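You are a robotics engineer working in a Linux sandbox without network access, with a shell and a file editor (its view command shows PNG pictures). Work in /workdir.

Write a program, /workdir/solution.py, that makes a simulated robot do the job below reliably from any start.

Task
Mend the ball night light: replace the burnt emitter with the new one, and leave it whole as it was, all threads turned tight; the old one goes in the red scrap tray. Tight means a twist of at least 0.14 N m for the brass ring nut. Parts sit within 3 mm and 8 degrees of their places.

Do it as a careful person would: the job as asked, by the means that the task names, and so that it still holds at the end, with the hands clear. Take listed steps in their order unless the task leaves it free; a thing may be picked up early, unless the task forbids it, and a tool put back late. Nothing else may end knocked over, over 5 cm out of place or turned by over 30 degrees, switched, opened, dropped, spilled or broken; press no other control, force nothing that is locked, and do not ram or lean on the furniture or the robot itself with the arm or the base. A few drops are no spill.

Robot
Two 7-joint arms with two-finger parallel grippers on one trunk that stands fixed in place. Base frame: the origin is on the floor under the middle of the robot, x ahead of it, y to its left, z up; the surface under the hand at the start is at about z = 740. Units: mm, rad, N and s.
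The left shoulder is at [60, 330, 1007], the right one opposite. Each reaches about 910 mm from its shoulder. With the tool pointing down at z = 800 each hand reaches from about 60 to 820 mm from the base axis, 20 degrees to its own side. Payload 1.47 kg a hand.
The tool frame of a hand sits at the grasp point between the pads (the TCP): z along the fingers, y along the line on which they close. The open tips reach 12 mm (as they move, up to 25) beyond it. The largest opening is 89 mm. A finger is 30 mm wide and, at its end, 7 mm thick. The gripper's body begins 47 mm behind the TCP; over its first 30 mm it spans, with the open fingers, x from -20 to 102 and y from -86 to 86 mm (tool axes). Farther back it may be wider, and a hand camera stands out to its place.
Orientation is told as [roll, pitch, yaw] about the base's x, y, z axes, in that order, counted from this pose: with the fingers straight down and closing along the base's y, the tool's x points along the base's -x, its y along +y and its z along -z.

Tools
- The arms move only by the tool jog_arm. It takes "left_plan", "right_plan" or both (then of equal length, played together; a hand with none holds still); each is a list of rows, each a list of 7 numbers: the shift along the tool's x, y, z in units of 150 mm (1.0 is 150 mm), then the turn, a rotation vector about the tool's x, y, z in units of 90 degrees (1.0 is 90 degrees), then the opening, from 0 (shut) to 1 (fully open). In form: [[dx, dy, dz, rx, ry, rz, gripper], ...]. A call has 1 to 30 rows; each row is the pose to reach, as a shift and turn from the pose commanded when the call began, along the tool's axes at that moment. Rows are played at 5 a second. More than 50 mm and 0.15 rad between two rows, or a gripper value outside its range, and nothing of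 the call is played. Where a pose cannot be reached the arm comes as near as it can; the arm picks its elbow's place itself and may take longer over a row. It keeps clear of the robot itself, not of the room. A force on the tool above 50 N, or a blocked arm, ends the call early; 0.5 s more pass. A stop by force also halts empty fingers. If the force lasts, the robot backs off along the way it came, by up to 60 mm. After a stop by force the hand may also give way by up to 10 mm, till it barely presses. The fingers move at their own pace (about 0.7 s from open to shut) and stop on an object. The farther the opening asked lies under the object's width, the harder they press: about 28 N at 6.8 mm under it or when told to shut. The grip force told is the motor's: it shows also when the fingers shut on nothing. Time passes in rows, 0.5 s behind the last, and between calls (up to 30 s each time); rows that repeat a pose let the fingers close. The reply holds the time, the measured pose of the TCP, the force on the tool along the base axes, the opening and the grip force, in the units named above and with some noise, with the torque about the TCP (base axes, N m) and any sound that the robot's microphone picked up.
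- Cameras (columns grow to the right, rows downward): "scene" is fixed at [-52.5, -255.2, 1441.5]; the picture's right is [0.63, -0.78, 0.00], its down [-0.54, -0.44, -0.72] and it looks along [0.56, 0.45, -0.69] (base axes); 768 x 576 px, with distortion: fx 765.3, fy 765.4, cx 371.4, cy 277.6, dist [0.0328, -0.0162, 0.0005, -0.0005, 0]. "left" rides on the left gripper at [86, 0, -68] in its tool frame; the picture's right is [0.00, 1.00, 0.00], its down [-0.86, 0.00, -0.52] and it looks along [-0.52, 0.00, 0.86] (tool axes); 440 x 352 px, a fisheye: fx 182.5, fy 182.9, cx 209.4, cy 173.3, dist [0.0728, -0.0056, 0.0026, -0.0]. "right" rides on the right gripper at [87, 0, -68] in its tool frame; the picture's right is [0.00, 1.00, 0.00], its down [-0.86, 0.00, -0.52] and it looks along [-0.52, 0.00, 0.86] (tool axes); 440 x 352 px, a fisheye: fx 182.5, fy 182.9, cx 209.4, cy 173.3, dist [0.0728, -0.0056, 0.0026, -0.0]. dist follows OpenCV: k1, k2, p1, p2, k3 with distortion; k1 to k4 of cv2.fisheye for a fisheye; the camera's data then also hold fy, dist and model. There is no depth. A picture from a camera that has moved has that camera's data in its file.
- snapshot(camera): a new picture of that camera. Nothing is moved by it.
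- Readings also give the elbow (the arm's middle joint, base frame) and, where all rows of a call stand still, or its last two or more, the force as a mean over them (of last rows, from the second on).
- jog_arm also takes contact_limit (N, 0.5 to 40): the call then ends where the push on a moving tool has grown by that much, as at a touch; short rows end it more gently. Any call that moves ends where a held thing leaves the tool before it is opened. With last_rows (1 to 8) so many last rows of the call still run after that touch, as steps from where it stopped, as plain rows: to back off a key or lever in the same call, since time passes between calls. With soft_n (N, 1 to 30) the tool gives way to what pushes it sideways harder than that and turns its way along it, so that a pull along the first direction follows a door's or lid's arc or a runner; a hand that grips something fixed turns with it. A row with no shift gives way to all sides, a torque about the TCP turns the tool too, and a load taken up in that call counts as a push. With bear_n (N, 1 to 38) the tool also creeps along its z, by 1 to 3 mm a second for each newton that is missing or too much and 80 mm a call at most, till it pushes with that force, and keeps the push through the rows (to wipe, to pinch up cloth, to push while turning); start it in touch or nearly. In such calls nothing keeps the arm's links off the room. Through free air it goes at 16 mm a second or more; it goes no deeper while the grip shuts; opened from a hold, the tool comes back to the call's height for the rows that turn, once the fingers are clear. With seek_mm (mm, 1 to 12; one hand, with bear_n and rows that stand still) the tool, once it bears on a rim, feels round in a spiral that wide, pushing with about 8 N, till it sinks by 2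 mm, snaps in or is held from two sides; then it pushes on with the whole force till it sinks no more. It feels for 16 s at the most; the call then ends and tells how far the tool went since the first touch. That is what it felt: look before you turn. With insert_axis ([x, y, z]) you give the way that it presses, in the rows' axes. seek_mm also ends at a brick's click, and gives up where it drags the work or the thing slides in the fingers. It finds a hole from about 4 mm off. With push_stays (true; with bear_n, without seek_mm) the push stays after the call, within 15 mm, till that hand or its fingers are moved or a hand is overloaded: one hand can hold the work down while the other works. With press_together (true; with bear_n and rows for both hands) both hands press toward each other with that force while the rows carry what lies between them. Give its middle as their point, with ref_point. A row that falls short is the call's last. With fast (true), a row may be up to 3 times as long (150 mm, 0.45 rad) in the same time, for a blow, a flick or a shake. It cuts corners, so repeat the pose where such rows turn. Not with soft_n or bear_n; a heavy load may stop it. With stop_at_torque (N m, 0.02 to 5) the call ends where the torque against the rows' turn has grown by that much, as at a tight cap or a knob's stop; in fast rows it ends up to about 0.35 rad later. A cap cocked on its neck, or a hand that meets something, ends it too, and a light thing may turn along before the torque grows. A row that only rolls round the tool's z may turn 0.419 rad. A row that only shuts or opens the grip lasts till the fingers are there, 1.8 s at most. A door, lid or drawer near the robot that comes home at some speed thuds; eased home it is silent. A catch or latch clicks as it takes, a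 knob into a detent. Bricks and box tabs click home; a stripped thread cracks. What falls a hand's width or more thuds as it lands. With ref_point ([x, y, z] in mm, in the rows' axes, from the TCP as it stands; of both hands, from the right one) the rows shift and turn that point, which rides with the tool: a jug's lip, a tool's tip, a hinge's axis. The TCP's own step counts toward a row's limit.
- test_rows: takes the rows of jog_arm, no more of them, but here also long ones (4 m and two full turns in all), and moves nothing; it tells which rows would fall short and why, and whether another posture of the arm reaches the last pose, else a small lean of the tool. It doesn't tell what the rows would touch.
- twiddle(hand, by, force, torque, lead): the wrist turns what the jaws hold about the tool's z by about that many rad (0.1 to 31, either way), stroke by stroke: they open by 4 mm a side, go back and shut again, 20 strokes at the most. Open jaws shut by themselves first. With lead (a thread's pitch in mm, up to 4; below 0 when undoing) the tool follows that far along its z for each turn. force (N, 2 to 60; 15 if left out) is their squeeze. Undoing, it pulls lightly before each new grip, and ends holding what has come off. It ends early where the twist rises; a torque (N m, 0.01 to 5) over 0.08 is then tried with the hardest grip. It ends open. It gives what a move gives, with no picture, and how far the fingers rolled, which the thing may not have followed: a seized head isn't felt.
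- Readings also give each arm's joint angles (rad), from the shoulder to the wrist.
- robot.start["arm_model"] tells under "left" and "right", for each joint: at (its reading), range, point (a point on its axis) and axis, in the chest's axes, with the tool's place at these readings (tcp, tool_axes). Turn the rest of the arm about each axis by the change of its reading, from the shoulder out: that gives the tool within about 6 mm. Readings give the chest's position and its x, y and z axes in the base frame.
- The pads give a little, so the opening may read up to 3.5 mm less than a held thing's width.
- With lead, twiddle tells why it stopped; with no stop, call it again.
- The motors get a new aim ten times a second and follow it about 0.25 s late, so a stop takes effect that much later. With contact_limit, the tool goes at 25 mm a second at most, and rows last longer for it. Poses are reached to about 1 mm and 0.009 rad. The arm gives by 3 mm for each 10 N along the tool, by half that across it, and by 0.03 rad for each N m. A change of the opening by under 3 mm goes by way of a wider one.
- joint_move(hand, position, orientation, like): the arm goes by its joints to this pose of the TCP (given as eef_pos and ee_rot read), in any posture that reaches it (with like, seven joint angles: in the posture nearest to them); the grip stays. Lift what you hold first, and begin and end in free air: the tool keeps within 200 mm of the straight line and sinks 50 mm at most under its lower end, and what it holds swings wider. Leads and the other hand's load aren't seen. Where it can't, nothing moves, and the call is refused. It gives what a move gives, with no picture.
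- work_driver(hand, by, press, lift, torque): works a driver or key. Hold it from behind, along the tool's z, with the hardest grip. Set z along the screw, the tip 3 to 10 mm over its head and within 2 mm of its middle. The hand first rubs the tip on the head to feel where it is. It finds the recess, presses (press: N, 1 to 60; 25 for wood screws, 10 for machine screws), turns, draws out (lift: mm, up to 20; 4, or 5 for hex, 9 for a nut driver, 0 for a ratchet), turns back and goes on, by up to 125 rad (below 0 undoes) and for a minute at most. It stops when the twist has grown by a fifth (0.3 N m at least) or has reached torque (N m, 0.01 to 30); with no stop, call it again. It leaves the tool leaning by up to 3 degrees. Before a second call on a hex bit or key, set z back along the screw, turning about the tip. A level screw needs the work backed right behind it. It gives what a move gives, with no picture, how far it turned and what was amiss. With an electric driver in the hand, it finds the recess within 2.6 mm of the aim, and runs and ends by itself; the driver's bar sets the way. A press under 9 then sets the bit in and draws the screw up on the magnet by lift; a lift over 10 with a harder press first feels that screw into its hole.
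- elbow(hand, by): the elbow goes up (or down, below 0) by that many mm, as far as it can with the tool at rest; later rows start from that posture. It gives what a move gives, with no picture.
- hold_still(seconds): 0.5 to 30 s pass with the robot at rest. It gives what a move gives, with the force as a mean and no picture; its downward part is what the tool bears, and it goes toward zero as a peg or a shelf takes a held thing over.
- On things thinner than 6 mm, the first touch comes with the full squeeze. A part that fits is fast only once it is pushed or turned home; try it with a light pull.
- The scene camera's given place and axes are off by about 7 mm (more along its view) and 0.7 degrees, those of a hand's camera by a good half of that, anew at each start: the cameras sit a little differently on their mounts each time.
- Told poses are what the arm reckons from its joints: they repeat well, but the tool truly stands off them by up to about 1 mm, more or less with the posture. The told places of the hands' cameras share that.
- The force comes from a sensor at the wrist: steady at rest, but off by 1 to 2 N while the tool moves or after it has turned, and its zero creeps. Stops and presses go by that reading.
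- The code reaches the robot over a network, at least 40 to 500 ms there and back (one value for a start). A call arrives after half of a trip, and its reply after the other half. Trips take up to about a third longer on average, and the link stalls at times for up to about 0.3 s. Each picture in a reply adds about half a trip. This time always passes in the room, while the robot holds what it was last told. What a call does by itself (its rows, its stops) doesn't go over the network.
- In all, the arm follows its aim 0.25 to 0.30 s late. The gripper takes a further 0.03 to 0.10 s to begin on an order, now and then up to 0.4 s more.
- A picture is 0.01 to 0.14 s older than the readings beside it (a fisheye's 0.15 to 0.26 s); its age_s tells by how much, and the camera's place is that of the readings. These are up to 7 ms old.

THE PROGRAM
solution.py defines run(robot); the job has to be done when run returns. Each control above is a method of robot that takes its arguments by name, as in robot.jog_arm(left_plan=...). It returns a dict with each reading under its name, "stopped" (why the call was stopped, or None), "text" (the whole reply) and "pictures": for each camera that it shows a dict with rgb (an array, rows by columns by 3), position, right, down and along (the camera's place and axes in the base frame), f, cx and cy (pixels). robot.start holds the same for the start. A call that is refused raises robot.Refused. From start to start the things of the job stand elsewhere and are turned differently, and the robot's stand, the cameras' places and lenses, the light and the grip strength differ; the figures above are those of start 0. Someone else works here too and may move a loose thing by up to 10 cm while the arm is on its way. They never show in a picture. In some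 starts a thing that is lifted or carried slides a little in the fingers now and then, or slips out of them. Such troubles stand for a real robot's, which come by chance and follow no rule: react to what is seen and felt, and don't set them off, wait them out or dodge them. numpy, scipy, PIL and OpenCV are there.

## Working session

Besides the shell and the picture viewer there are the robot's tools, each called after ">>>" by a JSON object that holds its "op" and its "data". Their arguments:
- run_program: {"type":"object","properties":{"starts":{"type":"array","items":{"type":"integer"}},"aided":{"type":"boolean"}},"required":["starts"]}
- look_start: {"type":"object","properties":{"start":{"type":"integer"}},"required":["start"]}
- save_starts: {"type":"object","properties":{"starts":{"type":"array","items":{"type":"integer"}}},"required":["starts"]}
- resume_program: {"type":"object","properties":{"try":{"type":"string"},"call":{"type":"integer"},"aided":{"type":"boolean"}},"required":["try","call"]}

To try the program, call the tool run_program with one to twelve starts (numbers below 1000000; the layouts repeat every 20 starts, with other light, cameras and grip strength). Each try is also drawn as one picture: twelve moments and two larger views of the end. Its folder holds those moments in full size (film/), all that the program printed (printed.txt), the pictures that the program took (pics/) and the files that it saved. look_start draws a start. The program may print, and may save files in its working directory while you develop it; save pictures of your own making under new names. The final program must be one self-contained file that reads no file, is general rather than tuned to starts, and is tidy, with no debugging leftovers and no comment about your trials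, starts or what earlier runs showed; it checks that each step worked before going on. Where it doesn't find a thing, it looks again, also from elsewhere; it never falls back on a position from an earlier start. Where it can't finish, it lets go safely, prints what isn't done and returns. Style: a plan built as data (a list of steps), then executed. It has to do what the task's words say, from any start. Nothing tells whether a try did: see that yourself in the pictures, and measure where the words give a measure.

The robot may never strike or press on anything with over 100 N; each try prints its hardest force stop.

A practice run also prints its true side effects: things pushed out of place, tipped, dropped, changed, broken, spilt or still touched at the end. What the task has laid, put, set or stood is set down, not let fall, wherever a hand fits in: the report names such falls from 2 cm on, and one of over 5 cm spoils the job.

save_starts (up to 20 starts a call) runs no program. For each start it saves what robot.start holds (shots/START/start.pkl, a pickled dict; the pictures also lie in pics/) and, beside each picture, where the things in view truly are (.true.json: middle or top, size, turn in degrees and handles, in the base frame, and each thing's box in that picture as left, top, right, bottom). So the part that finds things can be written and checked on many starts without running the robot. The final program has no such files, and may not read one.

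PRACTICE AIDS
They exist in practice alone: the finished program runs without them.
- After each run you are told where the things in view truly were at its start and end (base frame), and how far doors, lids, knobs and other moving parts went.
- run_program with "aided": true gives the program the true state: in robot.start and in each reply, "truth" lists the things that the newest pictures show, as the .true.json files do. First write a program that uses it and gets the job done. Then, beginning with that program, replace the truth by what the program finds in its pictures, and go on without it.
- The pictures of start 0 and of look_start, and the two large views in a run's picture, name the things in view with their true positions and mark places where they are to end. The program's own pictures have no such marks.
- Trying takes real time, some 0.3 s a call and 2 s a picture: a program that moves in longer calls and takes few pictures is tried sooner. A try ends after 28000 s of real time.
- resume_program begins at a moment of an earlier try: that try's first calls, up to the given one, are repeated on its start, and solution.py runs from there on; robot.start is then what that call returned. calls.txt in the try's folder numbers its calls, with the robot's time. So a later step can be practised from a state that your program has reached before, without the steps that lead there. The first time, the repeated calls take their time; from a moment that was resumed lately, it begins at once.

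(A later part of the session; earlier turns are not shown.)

View /tmp/a.png

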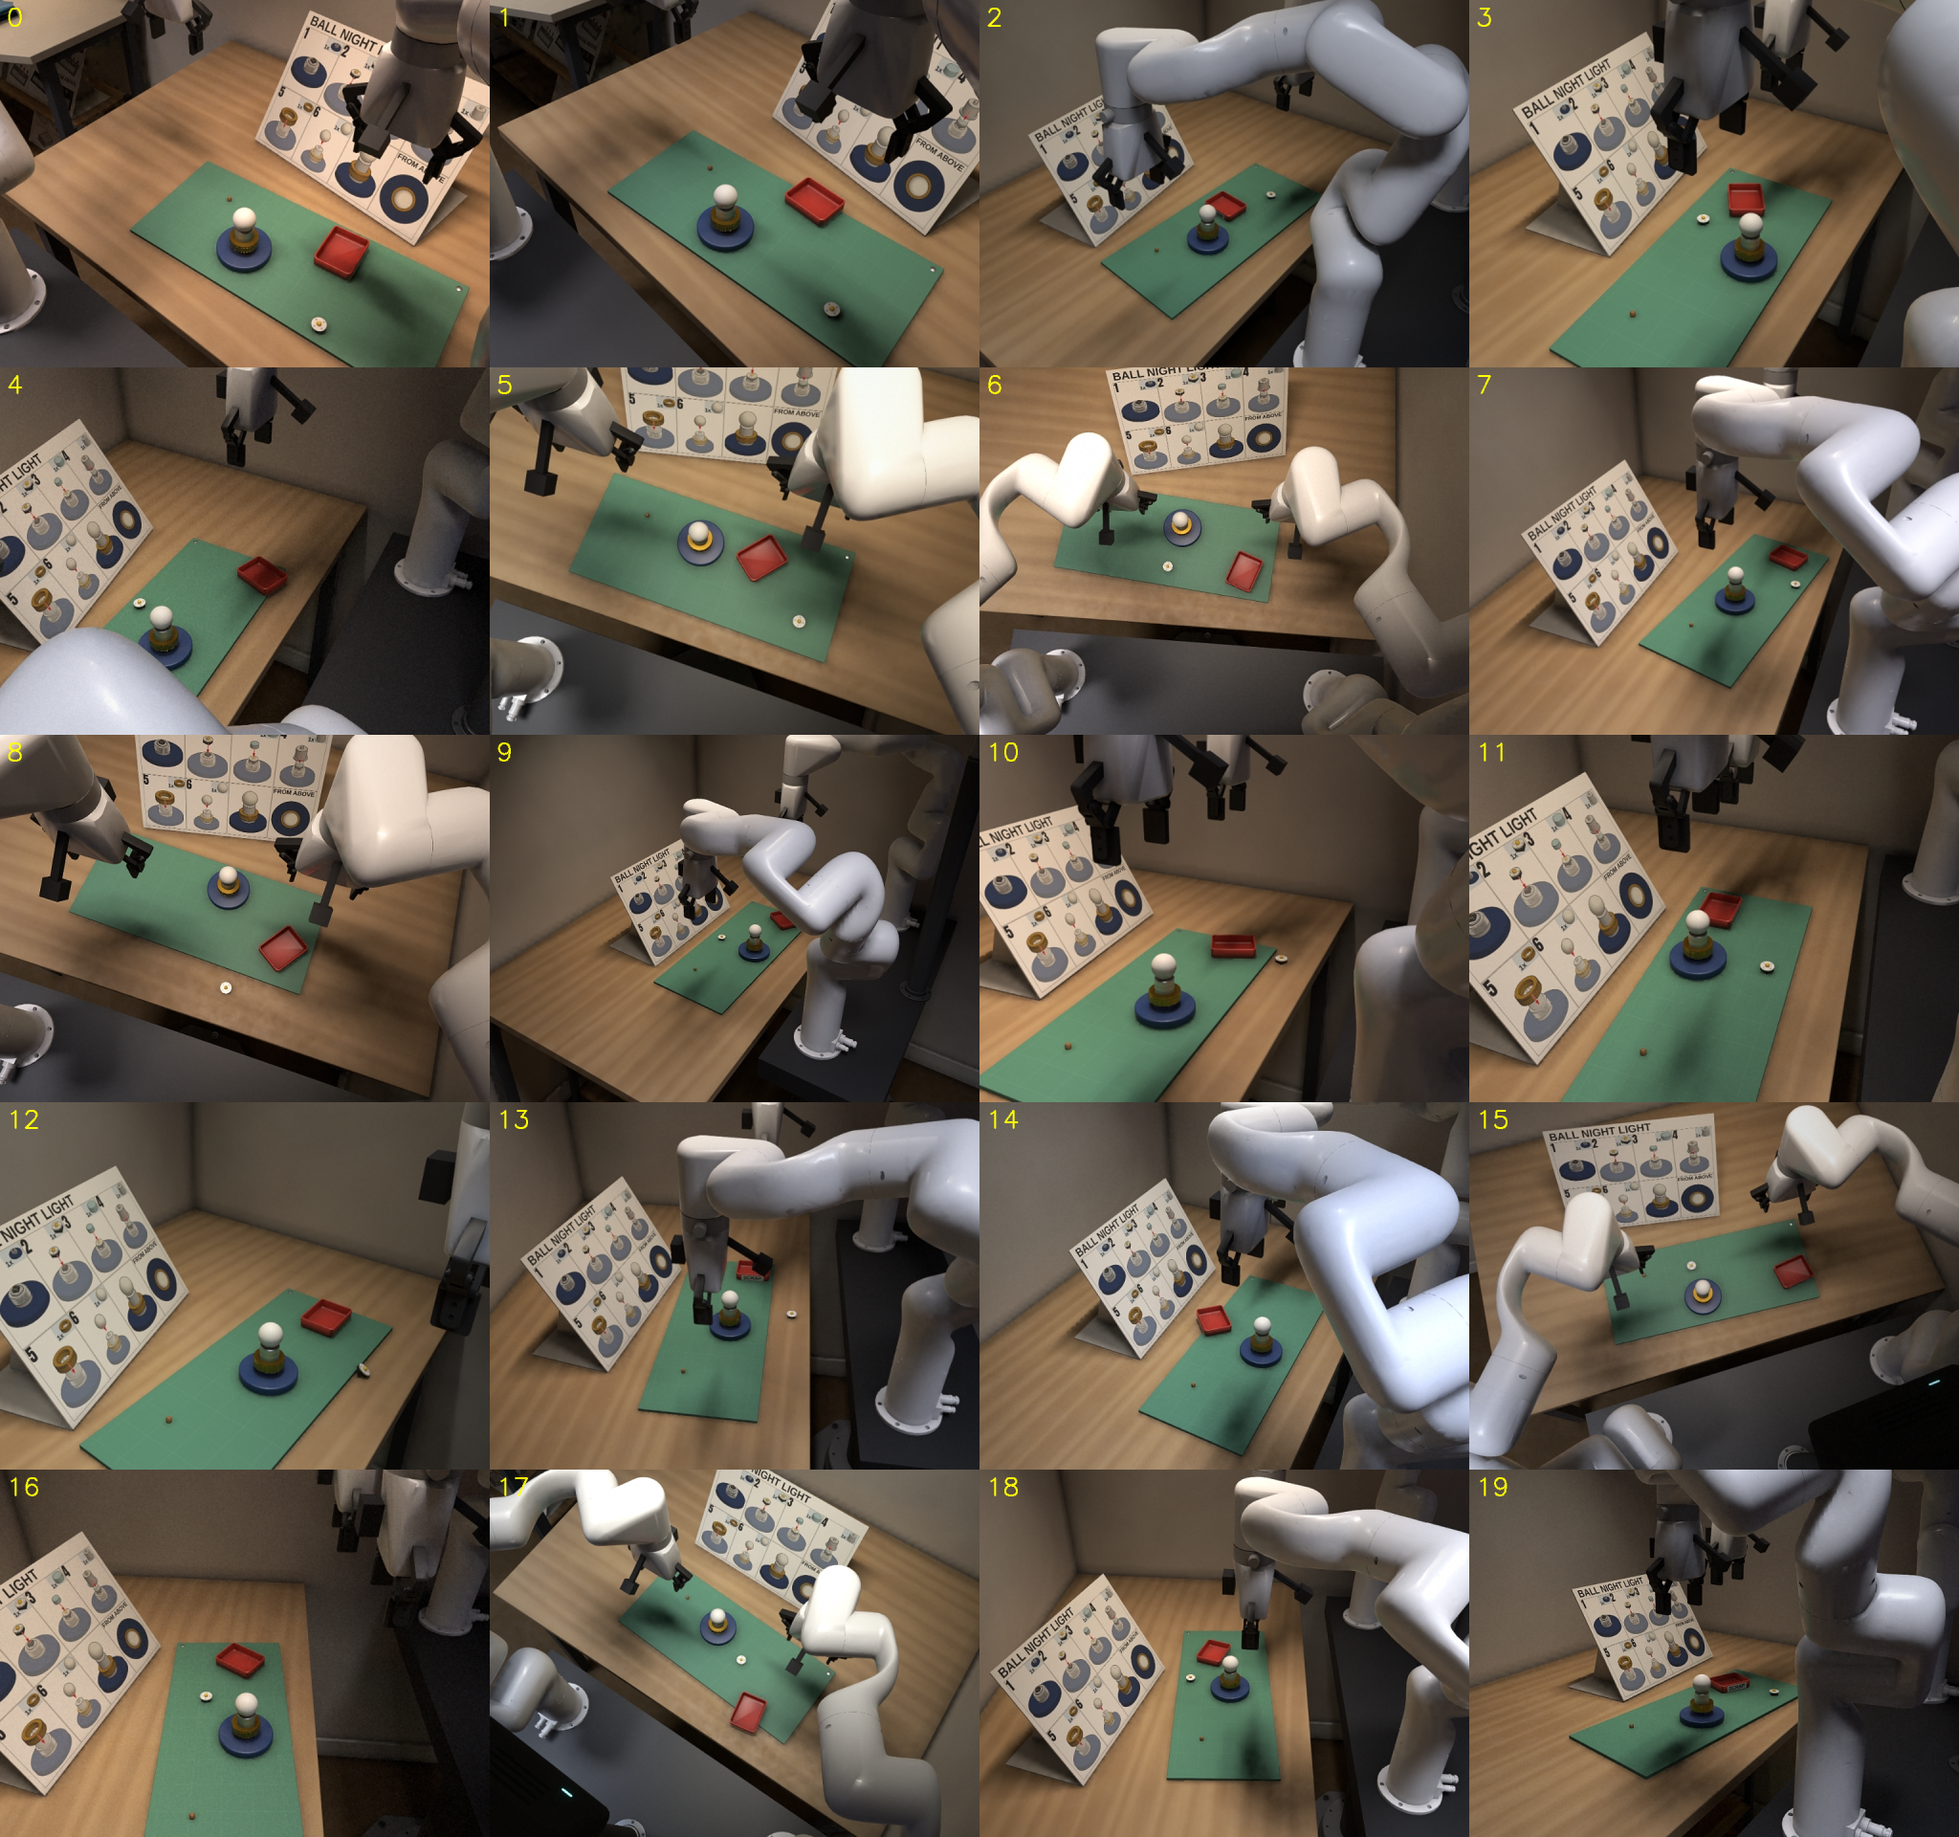

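View /tmp/b.png

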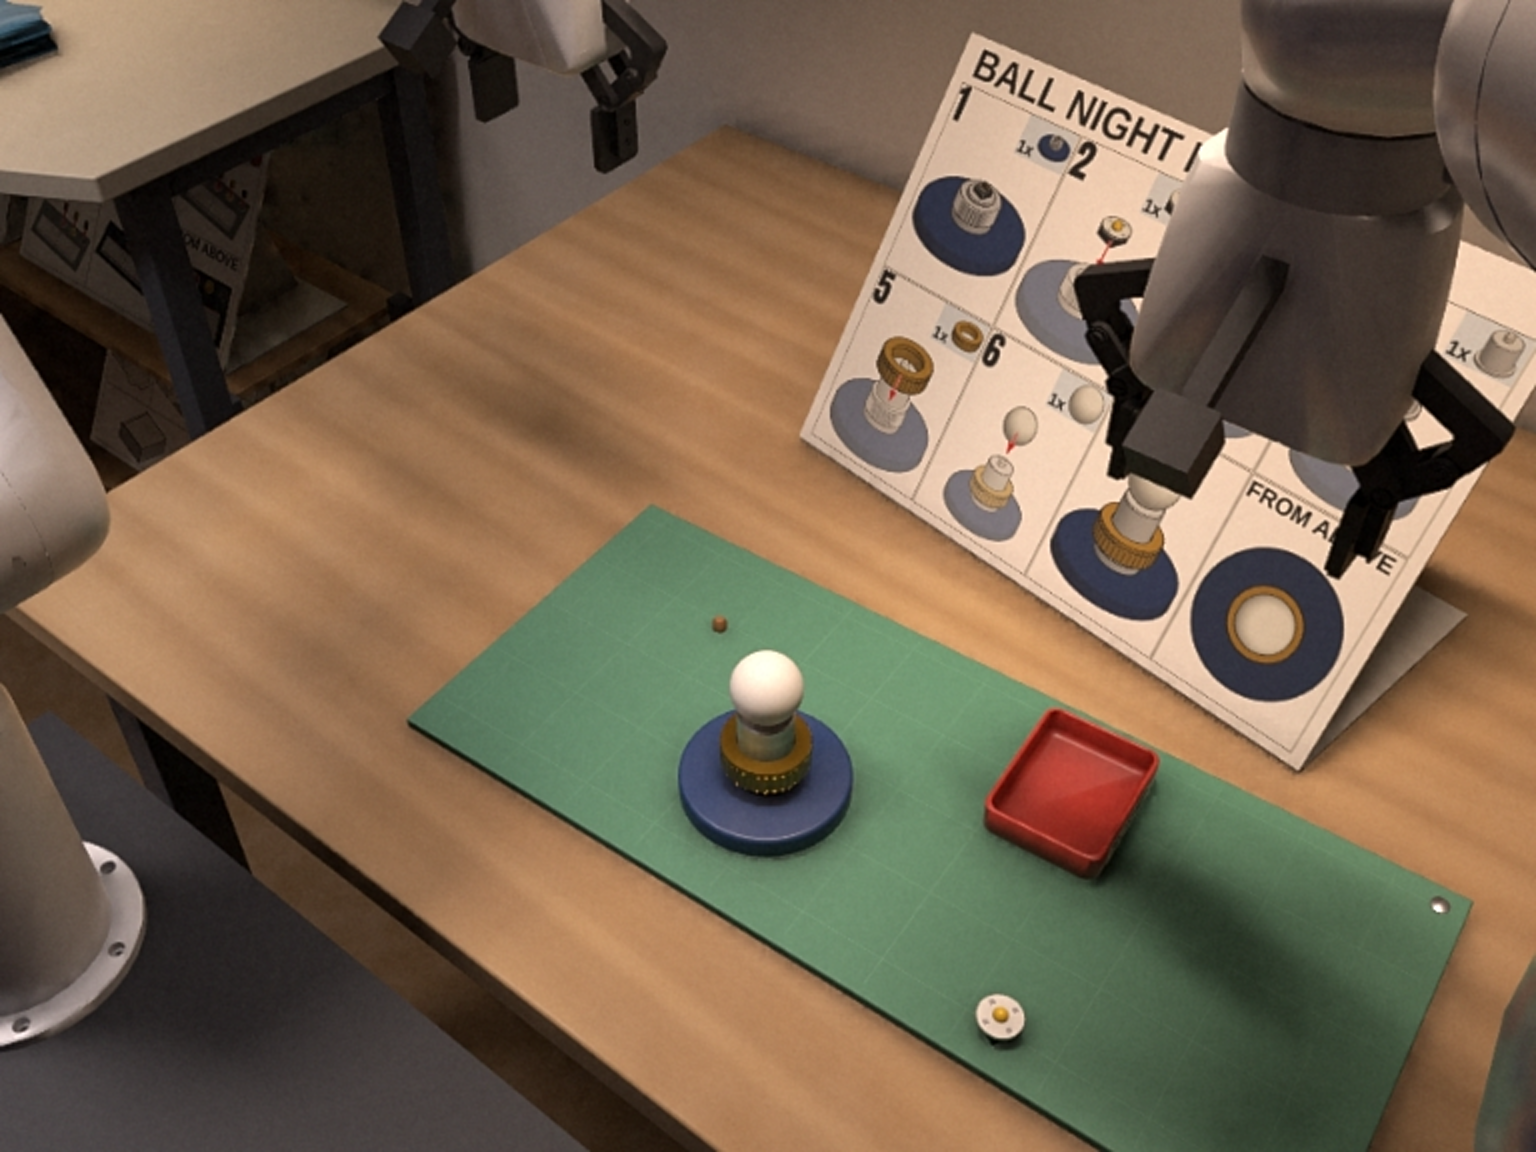

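```bash
cd /workdir; python3 -c "
import pickle, json, numpy as np, cv2
for s in range(20):
    d=pickle.load(open(f'shots/{s}/start.pkl','rb'))
    T={}
    for c in ['scene','left','right']:
        for t in json.load(open(f'shots/{s}/pics/000_{c}.true.json'))['things']:
            if 'centre' in t: T[t['name']]=t
    print(s, d['chest position'], d['left_eef_pos'], d['right_eef_pos'], d['left_ee_rot'], d['right_ee_rot'], d['arm_model']['left']['point'][0])
    print('   ', d['left_joint angles'], d['right_joint angles'])
    for n,t in T.items():
        if n in('silver reflector','night light ball','brass ring nut') : print('     ',n[:12],t['yaw'],t['foot_top_z'],t['size'],end=';')
    print()
    for n,t in T.items():
        if n not in('silver reflector','night light ball','brass ring nut') : print('     ',n,t['centre'],t['size'],t['yaw'],t['tilt'],t['foot_top_z'])
def crop(s,x0,y0,x1,y1,k):
    d=pickle.load(open(f'shots/{s}/start.pkl','rb'))
    return cv2.resize(d['pictures']['scene']['rgb'][y0:y1,x0:x1,::-1],None,fx=k,fy=k,interpolation=cv2.INTER_CUBIC)
cv2.imwrite('/tmp/a.png',crop(12,0,90,310,520,4))
"
```

```text
0 [0.0, -0.1, 1007.0] [529.2, 358.8, 1015.9] [449.2, -111.4, 1035.2] [0.0, 0.0, 0.001] [0.0, 0.0, 0.004] [60.0, 330.0, 0.0]
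    [-1.532, 0.532, 1.745, 1.899, -0.536, 1.375, -2.786] [0.616, -0.112, -0.098, 1.967, -0.012, 1.285, -2.623]
      silver refle -41.0 [784.0, 822.0] [39.0, 39.0, 38.0];      brass ring n -41.0 [775.0, 791.0] [52.0, 52.0, 16.0];      night light  -41.0 [814.0, 853.0] [40.0, 40.0, 39.0];
      night light foot [383.0, 83.0, 770.0] [100.0, 100.0, 44.0] -41.0 0 [748.0, 792.0]
      new emitter [337.0, -101.0, 755.0] [24.0, 24.0, 15.0] 61.0 0 [748.0, 763.0]
      red scrap tray [481.0, -59.0, 759.0] [90.0, 70.0, 22.0] 5.0 0 [748.0, 770.0]
      green project board [425.0, 12.0, 748.0] [560.0, 240.0, 16.0] -87.0 0 [740.0, 756.0]
      night light leaflet [716.0, 41.0, 873.0] [420.0, 193.0, 265.0] -99.0 0 [740.0, 1005.0]
1 [-0.0, 0.0, 1006.9] [441.9, 299.7, 1011.5] [364.4, -142.9, 1080.5] [-0.002, -0.002, 0.002] [0.0, 0.0, 0.002] [60.0, 330.0, 0.0]
    [1.272, -0.634, -0.953, 2.204, -0.515, 1.367, -2.602] [1.044, -0.45, -0.384, 2.114, -0.166, 1.45, -2.428]
      silver refle -104.0 [784.0, 822.0] [39.0, 39.0, 38.0];      brass ring n -104.0 [775.0, 791.0] [52.0, 52.0, 16.0];      night light  -104.0 [814.0, 853.0] [40.0, 40.0, 39.0];
      night light foot [350.0, 53.0, 770.0] [100.0, 100.0, 44.0] -104.0 0 [748.0, 792.0]
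      new emitter [352.0, -175.0, 755.0] [24.0, 24.0, 15.0] 156.0 0 [748.0, 763.0]
      green project board [404.0, 12.0, 748.0] [560.0, 240.0, 16.0] -84.0 0 [740.0, 756.0]
      red scrap tray [507.0, -18.0, 759.0] [90.0, 70.0, 22.0] 89.0 0 [748.0, 770.0]
      night light leaflet [719.0, -3.0, 873.0] [420.0, 193.0, 265.0] -99.0 0 [740.0, 1005.0]
2 [-0.2, 0.1, 1006.9] [426.6, 425.0, 1034.3] [389.7, -39.2, 1048.2] [0.0, 0.0, 0.002] [0.0, 0.0, 0.0] [60.0, 330.0, 0.0]
    [-0.667, -0.363, 0.353, 2.187, 0.127, 1.3, 2.772] [0.651, -0.136, 0.066, 1.955, 0.009, 1.321, -2.428]
      silver refle -69.0 [784.0, 822.0] [39.0, 39.0, 38.0];      brass ring n -69.0 [775.0, 791.0] [52.0, 52.0, 16.0];      night light  -69.0 [814.0, 853.0] [40.0, 40.0, 39.0];
      night light foot [446.0, 211.0, 770.0] [100.0, 100.0, 44.0] -69.0 0 [748.0, 792.0]
      new emitter [427.0, -28.0, 755.0] [24.0, 24.0, 15.0] 56.0 0 [748.0, 763.0]
      red scrap tray [488.0, 90.0, 759.0] [90.0, 70.0, 22.0] 174.0 0 [748.0, 770.0]
      green project board [457.0, 146.0, 748.0] [560.0, 240.0, 16.0] -94.0 0 [740.0, 756.0]
3 [0.1, -0.1, 1007.0] [353.1, 299.5, 1101.0] [452.6, -97.0, 1011.6] [-0.001, 0.0, 0.002] [0.0, 0.0, 0.0] [60.0, 330.0, 0.0]
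    [0.93, -0.754, -0.517, 2.183, -0.344, 1.639, -2.627] [0.532, -0.068, 0.003, 1.99, 0.0, 1.222, -2.608]
      silver refle -53.0 [784.0, 822.0] [39.0, 39.0, 38.0];      brass ring n -53.0 [775.0, 791.0] [52.0, 52.0, 16.0];      night light  -53.0 [814.0, 853.0] [40.0, 40.0, 39.0];
      night light foot [393.0, 108.0, 770.0] [100.0, 100.0, 44.0] -53.0 0 [748.0, 792.0]
      new emitter [521.0, 58.0, 755.0] [24.0, 24.0, 15.0] 55.0 0 [748.0, 763.0]
      red scrap tray [480.0, -36.0, 759.0] [90.0, 70.0, 22.0] 123.0 0 [748.0, 770.0]
      green project board [445.0, 137.0, 748.0] [560.0, 240.0, 16.0] -87.0 0 [740.0, 756.0]
      night light leaflet [737.0, 32.0, 873.0] [420.0, 193.0, 265.0] -82.0 0 [740.0, 1005.0]
4 [-0.1, -0.0, 1007.0] [558.9, 349.8, 1021.1] [376.4, -107.5, 1071.8] [0.0, -0.001, 0.004] [0.0, 0.0, 0.0] [60.0, 330.0, 0.0]
    [1.855, -0.78, -1.424, 1.747, -0.771, 1.546, -2.627] [0.845, -0.319, -0.195, 2.059, -0.063, 1.396, -2.471]
      silver refle -43.0 [784.0, 822.0] [39.0, 39.0, 38.0];      brass ring n -43.0 [775.0, 791.0] [52.0, 52.0, 16.0];      night light  -43.0 [814.0, 853.0] [40.0, 40.0, 39.0];
      night light foot [425.0, 117.0, 770.0] [100.0, 100.0, 44.0] -43.0 0 [748.0, 792.0]
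      new emitter [537.0, 48.0, 755.0] [24.0, 24.0, 15.0] -34.0 0 [748.0, 763.0]
      red scrap tray [359.0, -143.0, 759.0] [90.0, 70.0, 22.0] -19.0 0 [748.0, 770.0]
      green project board [444.0, 79.0, 748.0] [560.0, 240.0, 16.0] -89.0 0 [740.0, 756.0]
      night light leaflet [732.0, 38.0, 873.0] [420.0, 193.0, 265.0] -79.0 0 [740.0, 1005.0]
5 [-0.2, 0.1, 1006.9] [400.1, 232.6, 1101.8] [454.4, -88.2, 1046.5] [-0.002, 0.0, 0.0] [0.0, 0.0, 0.0] [60.0, 330.0, 0.0]
    [1.054, -0.518, -0.569, 2.047, -0.271, 1.541, -2.587] [0.456, -0.058, 0.091, 1.878, 0.005, 1.321, -2.597]
      silver refle -109.0 [784.0, 822.0] [39.0, 39.0, 38.0];      brass ring n -109.0 [775.0, 791.0] [52.0, 52.0, 16.0];      night light  -109.0 [814.0, 853.0] [40.0, 40.0, 39.0];
      night light foot [408.0, 99.0, 770.0] [100.0, 100.0, 44.0] -109.0 0 [748.0, 792.0]
      new emitter [316.0, -144.0, 755.0] [24.0, 24.0, 15.0] -91.0 0 [748.0, 763.0]
      red scrap tray [416.0, -34.0, 759.0] [90.0, 70.0, 22.0] 139.0 0 [748.0, 770.0]
      green project board [379.0, 62.0, 748.0] [560.0, 240.0, 16.0] -91.0 0 [740.0, 756.0]
      night light leaflet [706.0, 143.0, 873.0] [420.0, 193.0, 265.0] -78.0 0 [740.0, 1005.0]
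6 [0.2, 0.1, 1007.0] [428.7, 175.6, 1004.4] [423.8, -184.7, 1018.6] [0.002, 0.0, -0.001] [0.0, -0.002, 0.004] [60.0, 330.0, 0.0]
    [1.018, -0.307, -0.553, 2.197, -0.171, 1.213, -2.597] [0.742, -0.307, -0.319, 2.189, -0.101, 1.246, -2.676]
      silver refle -83.0 [784.0, 822.0] [39.0, 39.0, 38.0];      brass ring n -83.0 [775.0, 791.0] [52.0, 52.0, 16.0];      night light  -83.0 [814.0, 853.0] [40.0, 40.0, 39.0];
      night light foot [452.0, 63.0, 770.0] [100.0, 100.0, 44.0] -83.0 0 [748.0, 792.0]
      new emitter [348.0, 91.0, 755.0] [24.0, 24.0, 15.0] -104.0 0 [748.0, 763.0]
      green project board [420.0, 96.0, 748.0] [560.0, 240.0, 16.0] -95.0 0 [740.0, 756.0]
      red scrap tray [348.0, -105.0, 759.0] [90.0, 70.0, 22.0] 160.0 0 [748.0, 770.0]
      night light leaflet [730.0, 28.0, 873.0] [420.0, 193.0, 265.0] -78.0 0 [740.0, 1005.0]
7 [-0.1, -0.3, 1006.9] [387.9, 252.6, 1051.0] [379.1, -96.9, 1096.6] [0.0, 0.0, 0.0] [0.0, 0.001, 0.0] [60.0, 330.0, 0.0]
    [1.094, -0.644, -0.639, 2.241, -0.368, 1.452, -2.538] [0.923, -0.286, -0.246, 1.955, -0.068, 1.468, -2.447]
      silver refle -114.0 [784.0, 822.0] [39.0, 39.0, 38.0];      brass ring n -114.0 [775.0, 791.0] [52.0, 52.0, 16.0];      night light  -114.0 [814.0, 853.0] [40.0, 40.0, 39.0];
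      night light foot [402.0, 93.0, 770.0] [100.0, 100.0, 44.0] -114.0 0 [748.0, 792.0]
      new emitter [281.0, -30.0, 755.0] [24.0, 24.0, 15.0] 7.0 0 [748.0, 763.0]
      red scrap tray [330.0, -137.0, 759.0] [90.0, 70.0, 22.0] -18.0 0 [748.0, 770.0]
      green project board [391.0, 53.0, 748.0] [560.0, 240.0, 16.0] -99.0 0 [740.0, 756.0]
      night light leaflet [730.0, 144.0, 873.0] [420.0, 193.0, 265.0] -89.0 0 [740.0, 1005.0]
8 [0.1, -0.1, 1007.2] [355.2, 166.2, 1098.1] [436.4, -154.5, 1067.9] [0.002, 0.0, 0.0] [0.0, 0.0, 0.0] [60.0, 330.0, 0.0]
    [1.138, -0.541, -0.456, 2.105, -0.229, 1.532, -2.393] [0.986, -0.25, -0.48, 1.981, -0.117, 1.384, -2.602]
      silver refle -113.0 [784.0, 822.0] [39.0, 39.0, 38.0];      brass ring n -113.0 [775.0, 791.0] [52.0, 52.0, 16.0];      night light  -113.0 [814.0, 853.0] [40.0, 40.0, 39.0];
      night light foot [501.0, 27.0, 770.0] [100.0, 100.0, 44.0] -113.0 0 [748.0, 792.0]
      new emitter [281.0, -39.0, 747.0] [24.0, 24.0, 15.0] 59.0 0 [740.0, 755.0]
      red scrap tray [401.0, -133.0, 759.0] [90.0, 70.0, 22.0] -35.0 0 [748.0, 770.0]
      green project board [447.0, 79.0, 748.0] [560.0, 240.0, 16.0] -92.0 0 [740.0, 756.0]
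9 [-0.2, 0.0, 1006.9] [429.1, 317.6, 1016.8] [376.4, -108.3, 1093.2] [0.0, 0.0, 0.0] [0.0, 0.0, 0.0] [60.0, 330.0, 0.0]
    [1.063, -0.59, -0.827, 2.239, -0.433, 1.351, -2.712] [0.873, -0.318, -0.215, 1.993, -0.068, 1.457, -2.466]
      silver refle -100.0 [784.0, 822.0] [39.0, 39.0, 38.0];      brass ring n -100.0 [775.0, 791.0] [52.0, 52.0, 16.0];      night light  -100.0 [814.0, 853.0] [40.0, 40.0, 39.0];
      night light foot [375.0, 98.0, 770.0] [100.0, 100.0, 44.0] -100.0 0 [748.0, 792.0]
      new emitter [502.0, 88.0, 755.0] [24.0, 24.0, 15.0] 22.0 0 [748.0, 763.0]
      red scrap tray [373.0, -114.0, 759.0] [90.0, 70.0, 22.0] -35.0 0 [748.0, 770.0]
      green project board [428.0, 101.0, 748.0] [560.0, 240.0, 16.0] -92.0 0 [740.0, 756.0]
      night light leaflet [687.0, 103.0, 873.0] [420.0, 193.0, 265.0] -92.0 0 [740.0, 1005.0]
10 [0.0, -0.0, 1007.1] [375.6, 271.0, 1075.9] [441.2, -139.2, 1038.8] [0.0, 0.0, 0.002] [0.0, 0.0, 0.0] [60.0, 330.0, 0.0]
    [1.127, -0.731, -0.637, 2.201, -0.408, 1.564, -2.515] [1.456, -0.297, -0.874, 2.021, -0.232, 1.321, -2.48]
      silver refle -149.0 [784.0, 822.0] [39.0, 39.0, 38.0];      brass ring n -149.0 [775.0, 791.0] [52.0, 52.0, 16.0];      night light  -149.0 [814.0, 853.0] [40.0, 40.0, 39.0];
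      night light foot [436.0, 117.0, 770.0] [100.0, 100.0, 44.0] -149.0 0 [748.0, 792.0]
      new emitter [322.0, -148.0, 747.0] [24.0, 24.0, 15.0] -23.0 0 [740.0, 755.0]
      red scrap tray [422.0, -137.0, 759.0] [90.0, 70.0, 22.0] 24.0 0 [748.0, 770.0]
      green project board [466.0, 88.0, 748.0] [560.0, 240.0, 16.0] -90.0 0 [740.0, 756.0]
      night light leaflet [764.0, -35.0, 873.0] [420.0, 193.0, 265.0] -86.0 0 [740.0, 1005.0]
11 [-0.0, -0.0, 1007.0] [401.1, 231.3, 1096.1] [445.6, -121.4, 1000.2] [0.0, 0.0, 0.0] [0.003, 0.0, 0.002] [60.0, 330.0, 0.0]
    [0.627, -0.431, -0.265, 2.072, -0.11, 1.487, -2.747] [0.735, -0.129, -0.229, 2.082, -0.028, 1.183, -2.625]
      silver refle -102.0 [784.0, 822.0] [39.0, 39.0, 38.0];      brass ring n -102.0 [775.0, 791.0] [52.0, 52.0, 16.0];      night light  -102.0 [814.0, 853.0] [40.0, 40.0, 39.0];
      night light foot [455.0, 65.0, 770.0] [100.0, 100.0, 44.0] -102.0 0 [748.0, 792.0]
      new emitter [336.0, 48.0, 755.0] [24.0, 24.0, 15.0] -126.0 0 [748.0, 763.0]
      red scrap tray [462.0, -82.0, 759.0] [90.0, 70.0, 22.0] -90.0 0 [748.0, 770.0]
      green project board [412.0, 108.0, 748.0] [560.0, 240.0, 16.0] -90.0 0 [740.0, 756.0]
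      night light leaflet [681.0, 126.0, 873.0] [420.0, 193.0, 265.0] -93.0 0 [740.0, 1005.0]
12 [0.0, -0.2, 1007.1] [430.8, 167.5, 1075.7] [439.9, -143.4, 1027.0] [0.002, 0.002, 0.0] [0.0, 0.0, 0.0] [60.0, 330.0, 0.0]
    [1.03, -0.295, -0.525, 1.986, -0.148, 1.415, -2.595] [0.953, -0.208, -0.454, 2.066, -0.094, 1.265, -2.604]
      silver refle -128.0 [784.0, 822.0] [39.0, 39.0, 38.0];      brass ring n -128.0 [775.0, 791.0] [52.0, 52.0, 16.0];      night light  -128.0 [814.0, 853.0] [40.0, 40.0, 39.0];
      night light foot [708.0, 32.0, 770.0] [100.0, 100.0, 44.0] -128.0 0 [748.0, 792.0]
      new emitter [582.0, -75.0, 751.0] [24.0, 24.0, 15.0] 117.0 37 [738.0, 764.0]
      red scrap tray [700.0, -171.0, 759.0] [90.0, 70.0, 22.0] 89.0 0 [748.0, 770.0]
      green project board [718.0, 39.0, 748.0] [560.0, 240.0, 16.0] -92.0 0 [740.0, 756.0]
13 [-0.0, 0.0, 1007.0] [449.5, 369.9, 1006.0] [385.3, -70.5, 1083.9] [0.002, 0.002, 0.002] [0.0, 0.0, 0.0] [60.0, 330.0, 0.0]
    [1.073, -0.567, -0.967, 2.196, -0.475, 1.325, -2.826] [0.693, -0.211, -0.017, 1.93, -0.003, 1.422, -2.464]
      silver refle -72.0 [784.0, 822.0] [39.0, 39.0, 38.0];      brass ring n -72.0 [775.0, 791.0] [52.0, 52.0, 16.0];      night light  -72.0 [814.0, 853.0] [40.0, 40.0, 39.0];
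      night light foot [442.0, 135.0, 770.0] [100.0, 100.0, 44.0] -72.0 0 [748.0, 792.0]
      new emitter [298.0, 64.0, 747.0] [24.0, 24.0, 15.0] 176.0 0 [740.0, 755.0]
      red scrap tray [408.0, -99.0, 759.0] [90.0, 70.0, 22.0] -179.0 0 [748.0, 770.0]
      green project board [473.0, 123.0, 748.0] [560.0, 240.0, 16.0] -90.0 0 [740.0, 756.0]
      night light leaflet [743.0, 87.0, 873.0] [420.0, 193.0, 265.0] -100.0 0 [740.0, 1005.0]
14 [-0.0, -0.1, 1006.8] [348.8, 178.0, 1101.2] [457.8, -226.0, 992.3] [0.0, 0.0, 0.002] [0.0, -0.001, 0.003] [60.0, 330.0, 0.0]
    [1.004, -0.553, -0.368, 2.122, -0.19, 1.541, -2.45] [1.653, -0.665, -1.134, 2.155, -0.613, 1.351, -2.375]
      silver refle -112.0 [784.0, 822.0] [39.0, 39.0, 38.0];      brass ring n -112.0 [775.0, 791.0] [52.0, 52.0, 16.0];      night light  -112.0 [814.0, 853.0] [40.0, 40.0, 39.0];
      night light foot [371.0, 16.0, 770.0] [100.0, 100.0, 44.0] -112.0 0 [748.0, 792.0]
      new emitter [243.0, -191.0, 747.0] [24.0, 24.0, 15.0] 16.0 0 [740.0, 755.0]
      red scrap tray [521.0, -29.0, 759.0] [90.0, 70.0, 22.0] -46.0 0 [748.0, 770.0]
      green project board [412.0, 8.0, 748.0] [560.0, 240.0, 16.0] -90.0 0 [740.0, 756.0]
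      night light leaflet [723.0, -46.0, 873.0] [420.0, 193.0, 265.0] -87.0 0 [740.0, 1005.0]
15 [0.1, -0.1, 1006.9] [374.1, 272.2, 1069.7] [444.9, -125.6, 1041.1] [-0.003, 0.0, 0.003] [0.0, 0.002, 0.0] [60.0, 330.0, 0.0]
    [1.145, -0.752, -0.653, 2.222, -0.424, 1.559, -2.499] [0.819, -0.154, -0.307, 1.986, -0.047, 1.304, -2.615]
      silver refle -74.0 [784.0, 822.0] [39.0, 39.0, 38.0];      brass ring n -74.0 [775.0, 791.0] [52.0, 52.0, 16.0];      night light  -74.0 [814.0, 853.0] [40.0, 40.0, 39.0];
      night light foot [366.0, 93.0, 770.0] [100.0, 100.0, 44.0] -74.0 0 [748.0, 792.0]
      new emitter [460.0, 97.0, 755.0] [24.0, 24.0, 15.0] 131.0 0 [748.0, 763.0]
      red scrap tray [360.0, -162.0, 759.0] [90.0, 70.0, 22.0] -82.0 0 [748.0, 770.0]
      green project board [413.0, 62.0, 748.0] [560.0, 240.0, 16.0] -94.0 0 [740.0, 756.0]
      night light leaflet [718.0, 166.0, 873.0] [420.0, 193.0, 265.0] -100.0 0 [740.0, 1005.0]
16 [0.2, -0.1, 1007.0] [356.9, 162.3, 1100.0] [383.8, -75.3, 1078.9] [0.0, 0.0, 0.0] [0.002, 0.002, -0.002] [60.0, 330.0, 0.0]
    [1.065, -0.508, -0.403, 2.091, -0.192, 1.525, -2.424] [0.745, -0.227, -0.07, 1.958, -0.012, 1.41, -2.461]
      silver refle -57.0 [784.0, 822.0] [39.0, 39.0, 38.0];      brass ring n -57.0 [775.0, 791.0] [52.0, 52.0, 16.0];      night light  -57.0 [814.0, 853.0] [40.0, 40.0, 39.0];
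      night light foot [533.0, 97.0, 770.0] [100.0, 100.0, 44.0] -57.0 0 [748.0, 792.0]
      new emitter [619.0, 4.0, 755.0] [24.0, 24.0, 15.0] -93.0 0 [748.0, 763.0]
      red scrap tray [559.0, -110.0, 759.0] [90.0, 70.0, 22.0] -32.0 0 [748.0, 770.0]
      green project board [570.0, 91.0, 748.0] [560.0, 240.0, 16.0] -85.0 0 [740.0, 756.0]
17 [-0.1, -0.0, 1007.2] [401.6, 230.2, 1033.6] [443.4, -132.5, 1024.2] [0.0, 0.0, 0.002] [0.0, 0.0, 0.0] [60.0, 330.0, 0.0]
    [1.349, -0.675, -0.806, 2.231, -0.473, 1.433, -2.405] [0.949, -0.175, -0.438, 2.047, -0.079, 1.255, -2.601]
      silver refle -147.0 [784.0, 822.0] [39.0, 39.0, 38.0];      brass ring n -147.0 [775.0, 791.0] [52.0, 52.0, 16.0];      night light  -147.0 [814.0, 853.0] [40.0, 40.0, 39.0];
      night light foot [459.0, 121.0, 770.0] [100.0, 100.0, 44.0] -147.0 0 [748.0, 792.0]
      new emitter [417.0, 18.0, 755.0] [24.0, 24.0, 15.0] -160.0 0 [748.0, 763.0]
      red scrap tray [306.0, -75.0, 759.0] [90.0, 70.0, 22.0] -170.0 0 [748.0, 770.0]
      green project board [429.0, 78.0, 748.0] [560.0, 240.0, 16.0] -94.0 0 [740.0, 756.0]
      night light leaflet [738.0, 119.0, 873.0] [420.0, 193.0, 265.0] -92.0 0 [740.0, 1005.0]
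18 [-0.2, 0.1, 1006.9] [398.9, 234.8, 1052.1] [379.6, -93.7, 1086.7] [-0.002, 0.0, 0.005] [-0.002, -0.001, 0.002] [60.0, 330.0, 0.0]
    [1.428, -0.742, -0.822, 2.182, -0.517, 1.525, -2.353] [0.803, -0.276, -0.14, 1.981, -0.04, 1.435, -2.47]
      silver refle -77.0 [784.0, 822.0] [39.0, 39.0, 38.0];      brass ring n -77.0 [775.0, 791.0] [52.0, 52.0, 16.0];      night light  -77.0 [814.0, 853.0] [40.0, 40.0, 39.0];
      night light foot [449.0, 61.0, 770.0] [100.0, 100.0, 44.0] -77.0 0 [748.0, 792.0]
      new emitter [554.0, 30.0, 755.0] [24.0, 24.0, 15.0] 138.0 0 [748.0, 763.0]
      red scrap tray [504.0, -81.0, 759.0] [90.0, 70.0, 22.0] -107.0 0 [748.0, 770.0]
      green project board [464.0, 66.0, 748.0] [560.0, 240.0, 16.0] -85.0 0 [740.0, 756.0]
      night light leaflet [773.0, 163.0, 873.0] [420.0, 193.0, 265.0] -103.0 0 [740.0, 1005.0]
19 [0.0, -0.0, 1007.0] [403.9, 225.6, 1033.3] [496.0, -94.6, 1031.8] [0.0, 0.0, 0.002] [0.0, 0.0, 0.0] [60.0, 330.0, 0.0]
    [1.332, -0.641, -0.798, 2.224, -0.449, 1.415, -2.423] [0.244, 0.058, 0.258, 1.789, -0.016, 1.297, -2.634]
      silver refle -69.0 [784.0, 822.0] [39.0, 39.0, 38.0];      brass ring n -69.0 [775.0, 791.0] [52.0, 52.0, 16.0];      night light  -69.0 [814.0, 853.0] [40.0, 40.0, 39.0];
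      night light foot [428.0, 118.0, 770.0] [100.0, 100.0, 44.0] -69.0 0 [748.0, 792.0]
      new emitter [360.0, -102.0, 755.0] [24.0, 24.0, 15.0] -48.0 0 [748.0, 763.0]
      red scrap tray [481.0, -84.0, 759.0] [90.0, 70.0, 22.0] -113.0 0 [748.0, 770.0]
      night light leaflet [750.0, -73.0, 873.0] [420.0, 193.0, 265.0] -88.0 0 [740.0, 1005.0]
      green project board [457.0, 75.0, 748.0] [560.0, 240.0, 16.0] -98.0 0 [740.0, 756.0]
```

View /tmp/a.png

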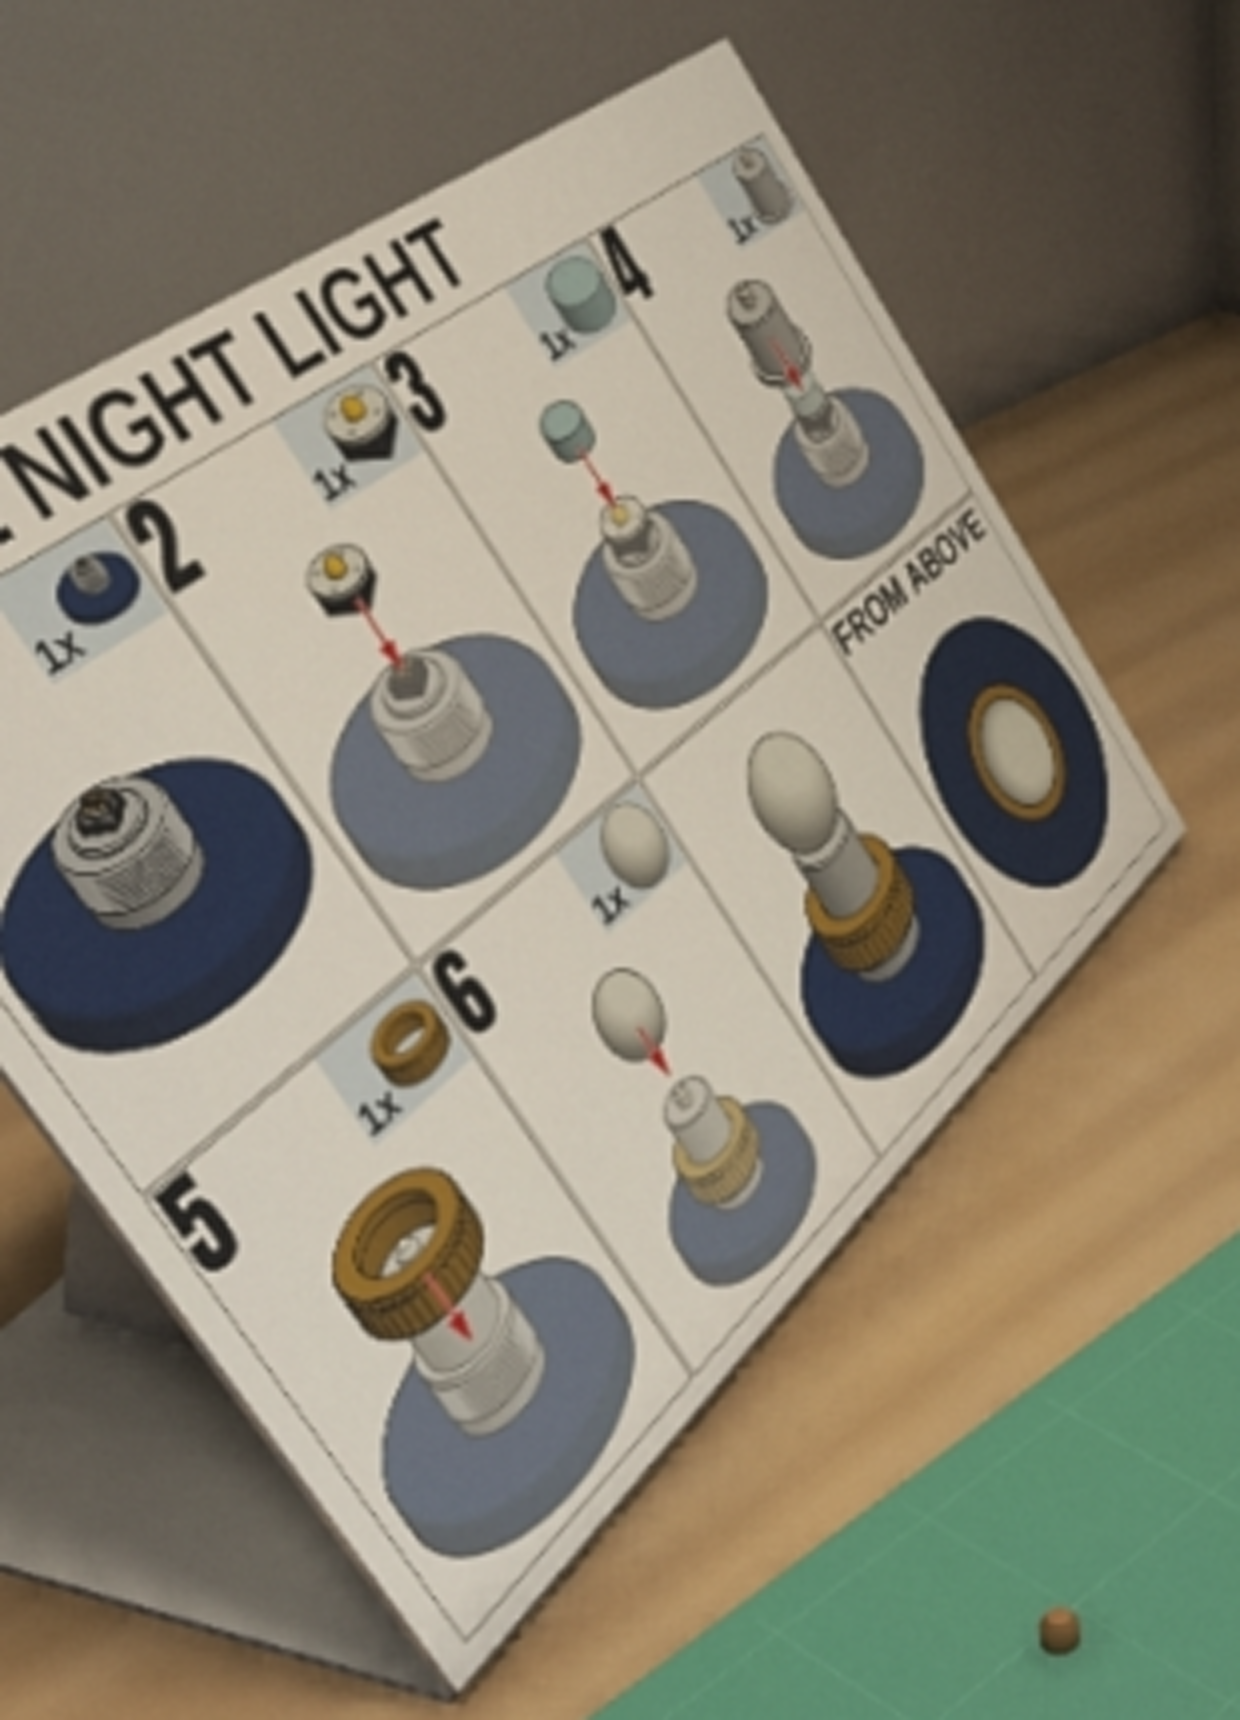

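```bash
mkdir -p /workdir/dev; cd /workdir; cat > dev/lib0.py <<'EOF'
import numpy as np, cv2, pickle
from scipy.spatial.transform import Rotation as Rot
DOWN = np.diag([-1., 1., -1.])
def ori(yaw=0., pitch=0., roll=0.):
    return Rot.from_euler('xyz', [roll, pitch, yaw]).as_matrix() @ DOWN
class Hand:
    def __init__(s, ctx, name):
        s.c = ctx; s.n = name; s.g = min(1., ctx.last[name+'_grip_width']/88.7)
        if ctx.last[name+'_grasp_force']>3: s.g=max(0,(ctx.last[name+'_grip_width']-7)/89)
    @property
    def p(s): return np.array(s.c.last[s.n+'_eef_pos'], float)
    @property
    def R(s): return Rot.from_euler('xyz', s.c.last[s.n+'_ee_rot']).as_matrix() @ DOWN
    @property
    def F(s): return np.array(s.c.last[s.n+'_ft_force'], float)
    @property
    def w(s): return s.c.last[s.n+'_grip_width']
    def say(s, tag=''):
        r = s.c.last; n = s.n
        extra=[l for l in r['text'].split('\n') if not l.startswith(('left_','right_','chest','clock'))]
        print(s.c.k, tag, n[0], 't', r['clock'], r[n+'_eef_pos'], r[n+'_ee_rot'], 'F', r[n+'_ft_force'], 'T', r[n+'_wrist_torque'], 'w', r[n+'_grip_width'], 'g', r[n+'_grasp_force'], 'j7', r[n+'_joint angles'][6], r['stopped'] or '', extra or '')
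    def jog(s, rows, tag='', **kw):
        r = s.c.call('jog_arm', **{s.n+'_plan': [[float(x) for x in q] for q in rows]}, **kw); s.say(tag); return r
    def move(s, p=None, R=None, mm=None, step=30., turn=0.14, hold=0, tag='move', **kw):
        if mm is not None: s.g = float(np.clip(mm/89., 0, 1))
        while True:
            R0 = s.R; d = np.zeros(3) if p is None else R0.T @ (np.array(p)-s.p)
            rv = np.zeros(3) if R is None else Rot.from_matrix(R0.T @ R).as_rotvec()
            n = max(1, int(np.ceil(max(np.linalg.norm(d)/step, np.linalg.norm(rv)/turn))))
            rows = [[*(d*i/n/150), *(rv*i/n/(np.pi/2)), s.g] for i in range(1, n+1)]
            rows += [rows[-1]]*hold
            r = s.jog(rows[:30], tag=tag, **kw)
            if n <= 30 or r['stopped']: return r
    def shift(s, d, **kw): return s.move(s.p+np.array(d), **kw)
    def grip(s, mm, n=3, **kw):
        s.g = float(np.clip(mm/89., 0, 1))
        return s.jog([[0]*6+[s.g]]*n, tag='grip', **kw)
    def roll(s, a, dz=0., step=0.2, **kw):
        n=max(1,int(np.ceil(abs(a)/step)))
        return s.jog([[0,0,dz*i/n/150,0,0,a*i/n/(np.pi/2),s.g] for i in range(1,n+1)],tag='roll',**kw)
    def snap(s, name, cam=None):
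        return s.c.snap(cam or s.n, name)
class Ctx:
    def __init__(s, robot):
        s.r = robot; s.last = dict(robot.start); s.k=0; s.T={}; s.upd(robot.start)
        s.L = Hand(s, 'left'); s.Rr = Hand(s, 'right')
    def upd(s,r):
        t=r.get('truth')
        if t:
            if isinstance(t,dict): t=t.get('things',[])
            for x in t:
                if 'centre' in x: s.T[x['name']]=x
    def call(s, f, **kw):
        r = getattr(s.r, f)(**kw); s.k+=1
        s.last.update(r); s.upd(r); return r
    def snap(s, cam, name):
        r = s.call('snapshot', camera=cam)
        pic = r['pictures'][cam]
        pickle.dump({'pic':pic,'state':{k:v for k,v in s.last.items() if k not in('pictures',)}}, open(name+'.pkl','wb'))
        cv2.imwrite(name+'.png', pic['rgb'][:, :, ::-1]); return pic
EOF
cat > dev/e1.py <<'EOF'
def run(robot):
    c=Ctx(robot); L,R=c.L,c.Rr
    print(robot.start['truth'])
    f=np.array(c.T['night light foot']['centre']); e=np.array(c.T['new emitter']['centre'])
    r=R.move([e[0],e[1],800],ori(0))
    print(r.keys(), r['pictures'].keys()); print(r['text'])
    R.snap('em1'); print(c.last['text'])
    R.move([e[0]-30,e[1],790],ori(0)); R.snap('em2')
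    R.move([e[0]-70,e[1],770],ori(0)); R.snap('em3')
    R.move([e[0],e[1],920],ori(0))
    R.move([f[0],f[1],900],ori(0)); R.snap('l1')
    R.move([f[0],f[1],834],ori(0)); R.snap('l2')
    R.move([f[0],f[1],920],ori(0))
    R.move([560,110,960],ori(0,-0.6)); R.snap('leaf1')
    R.move([640,130,960],ori(0,-0.6)); R.snap('leaf2')
    R.move([630,-20,960],ori(0,-0.6)); R.snap('leaf3')
    c.snap('scene','s1')
EOF
cat dev/lib0.py dev/e1.py > solution.py
```

```text
(no output)
```

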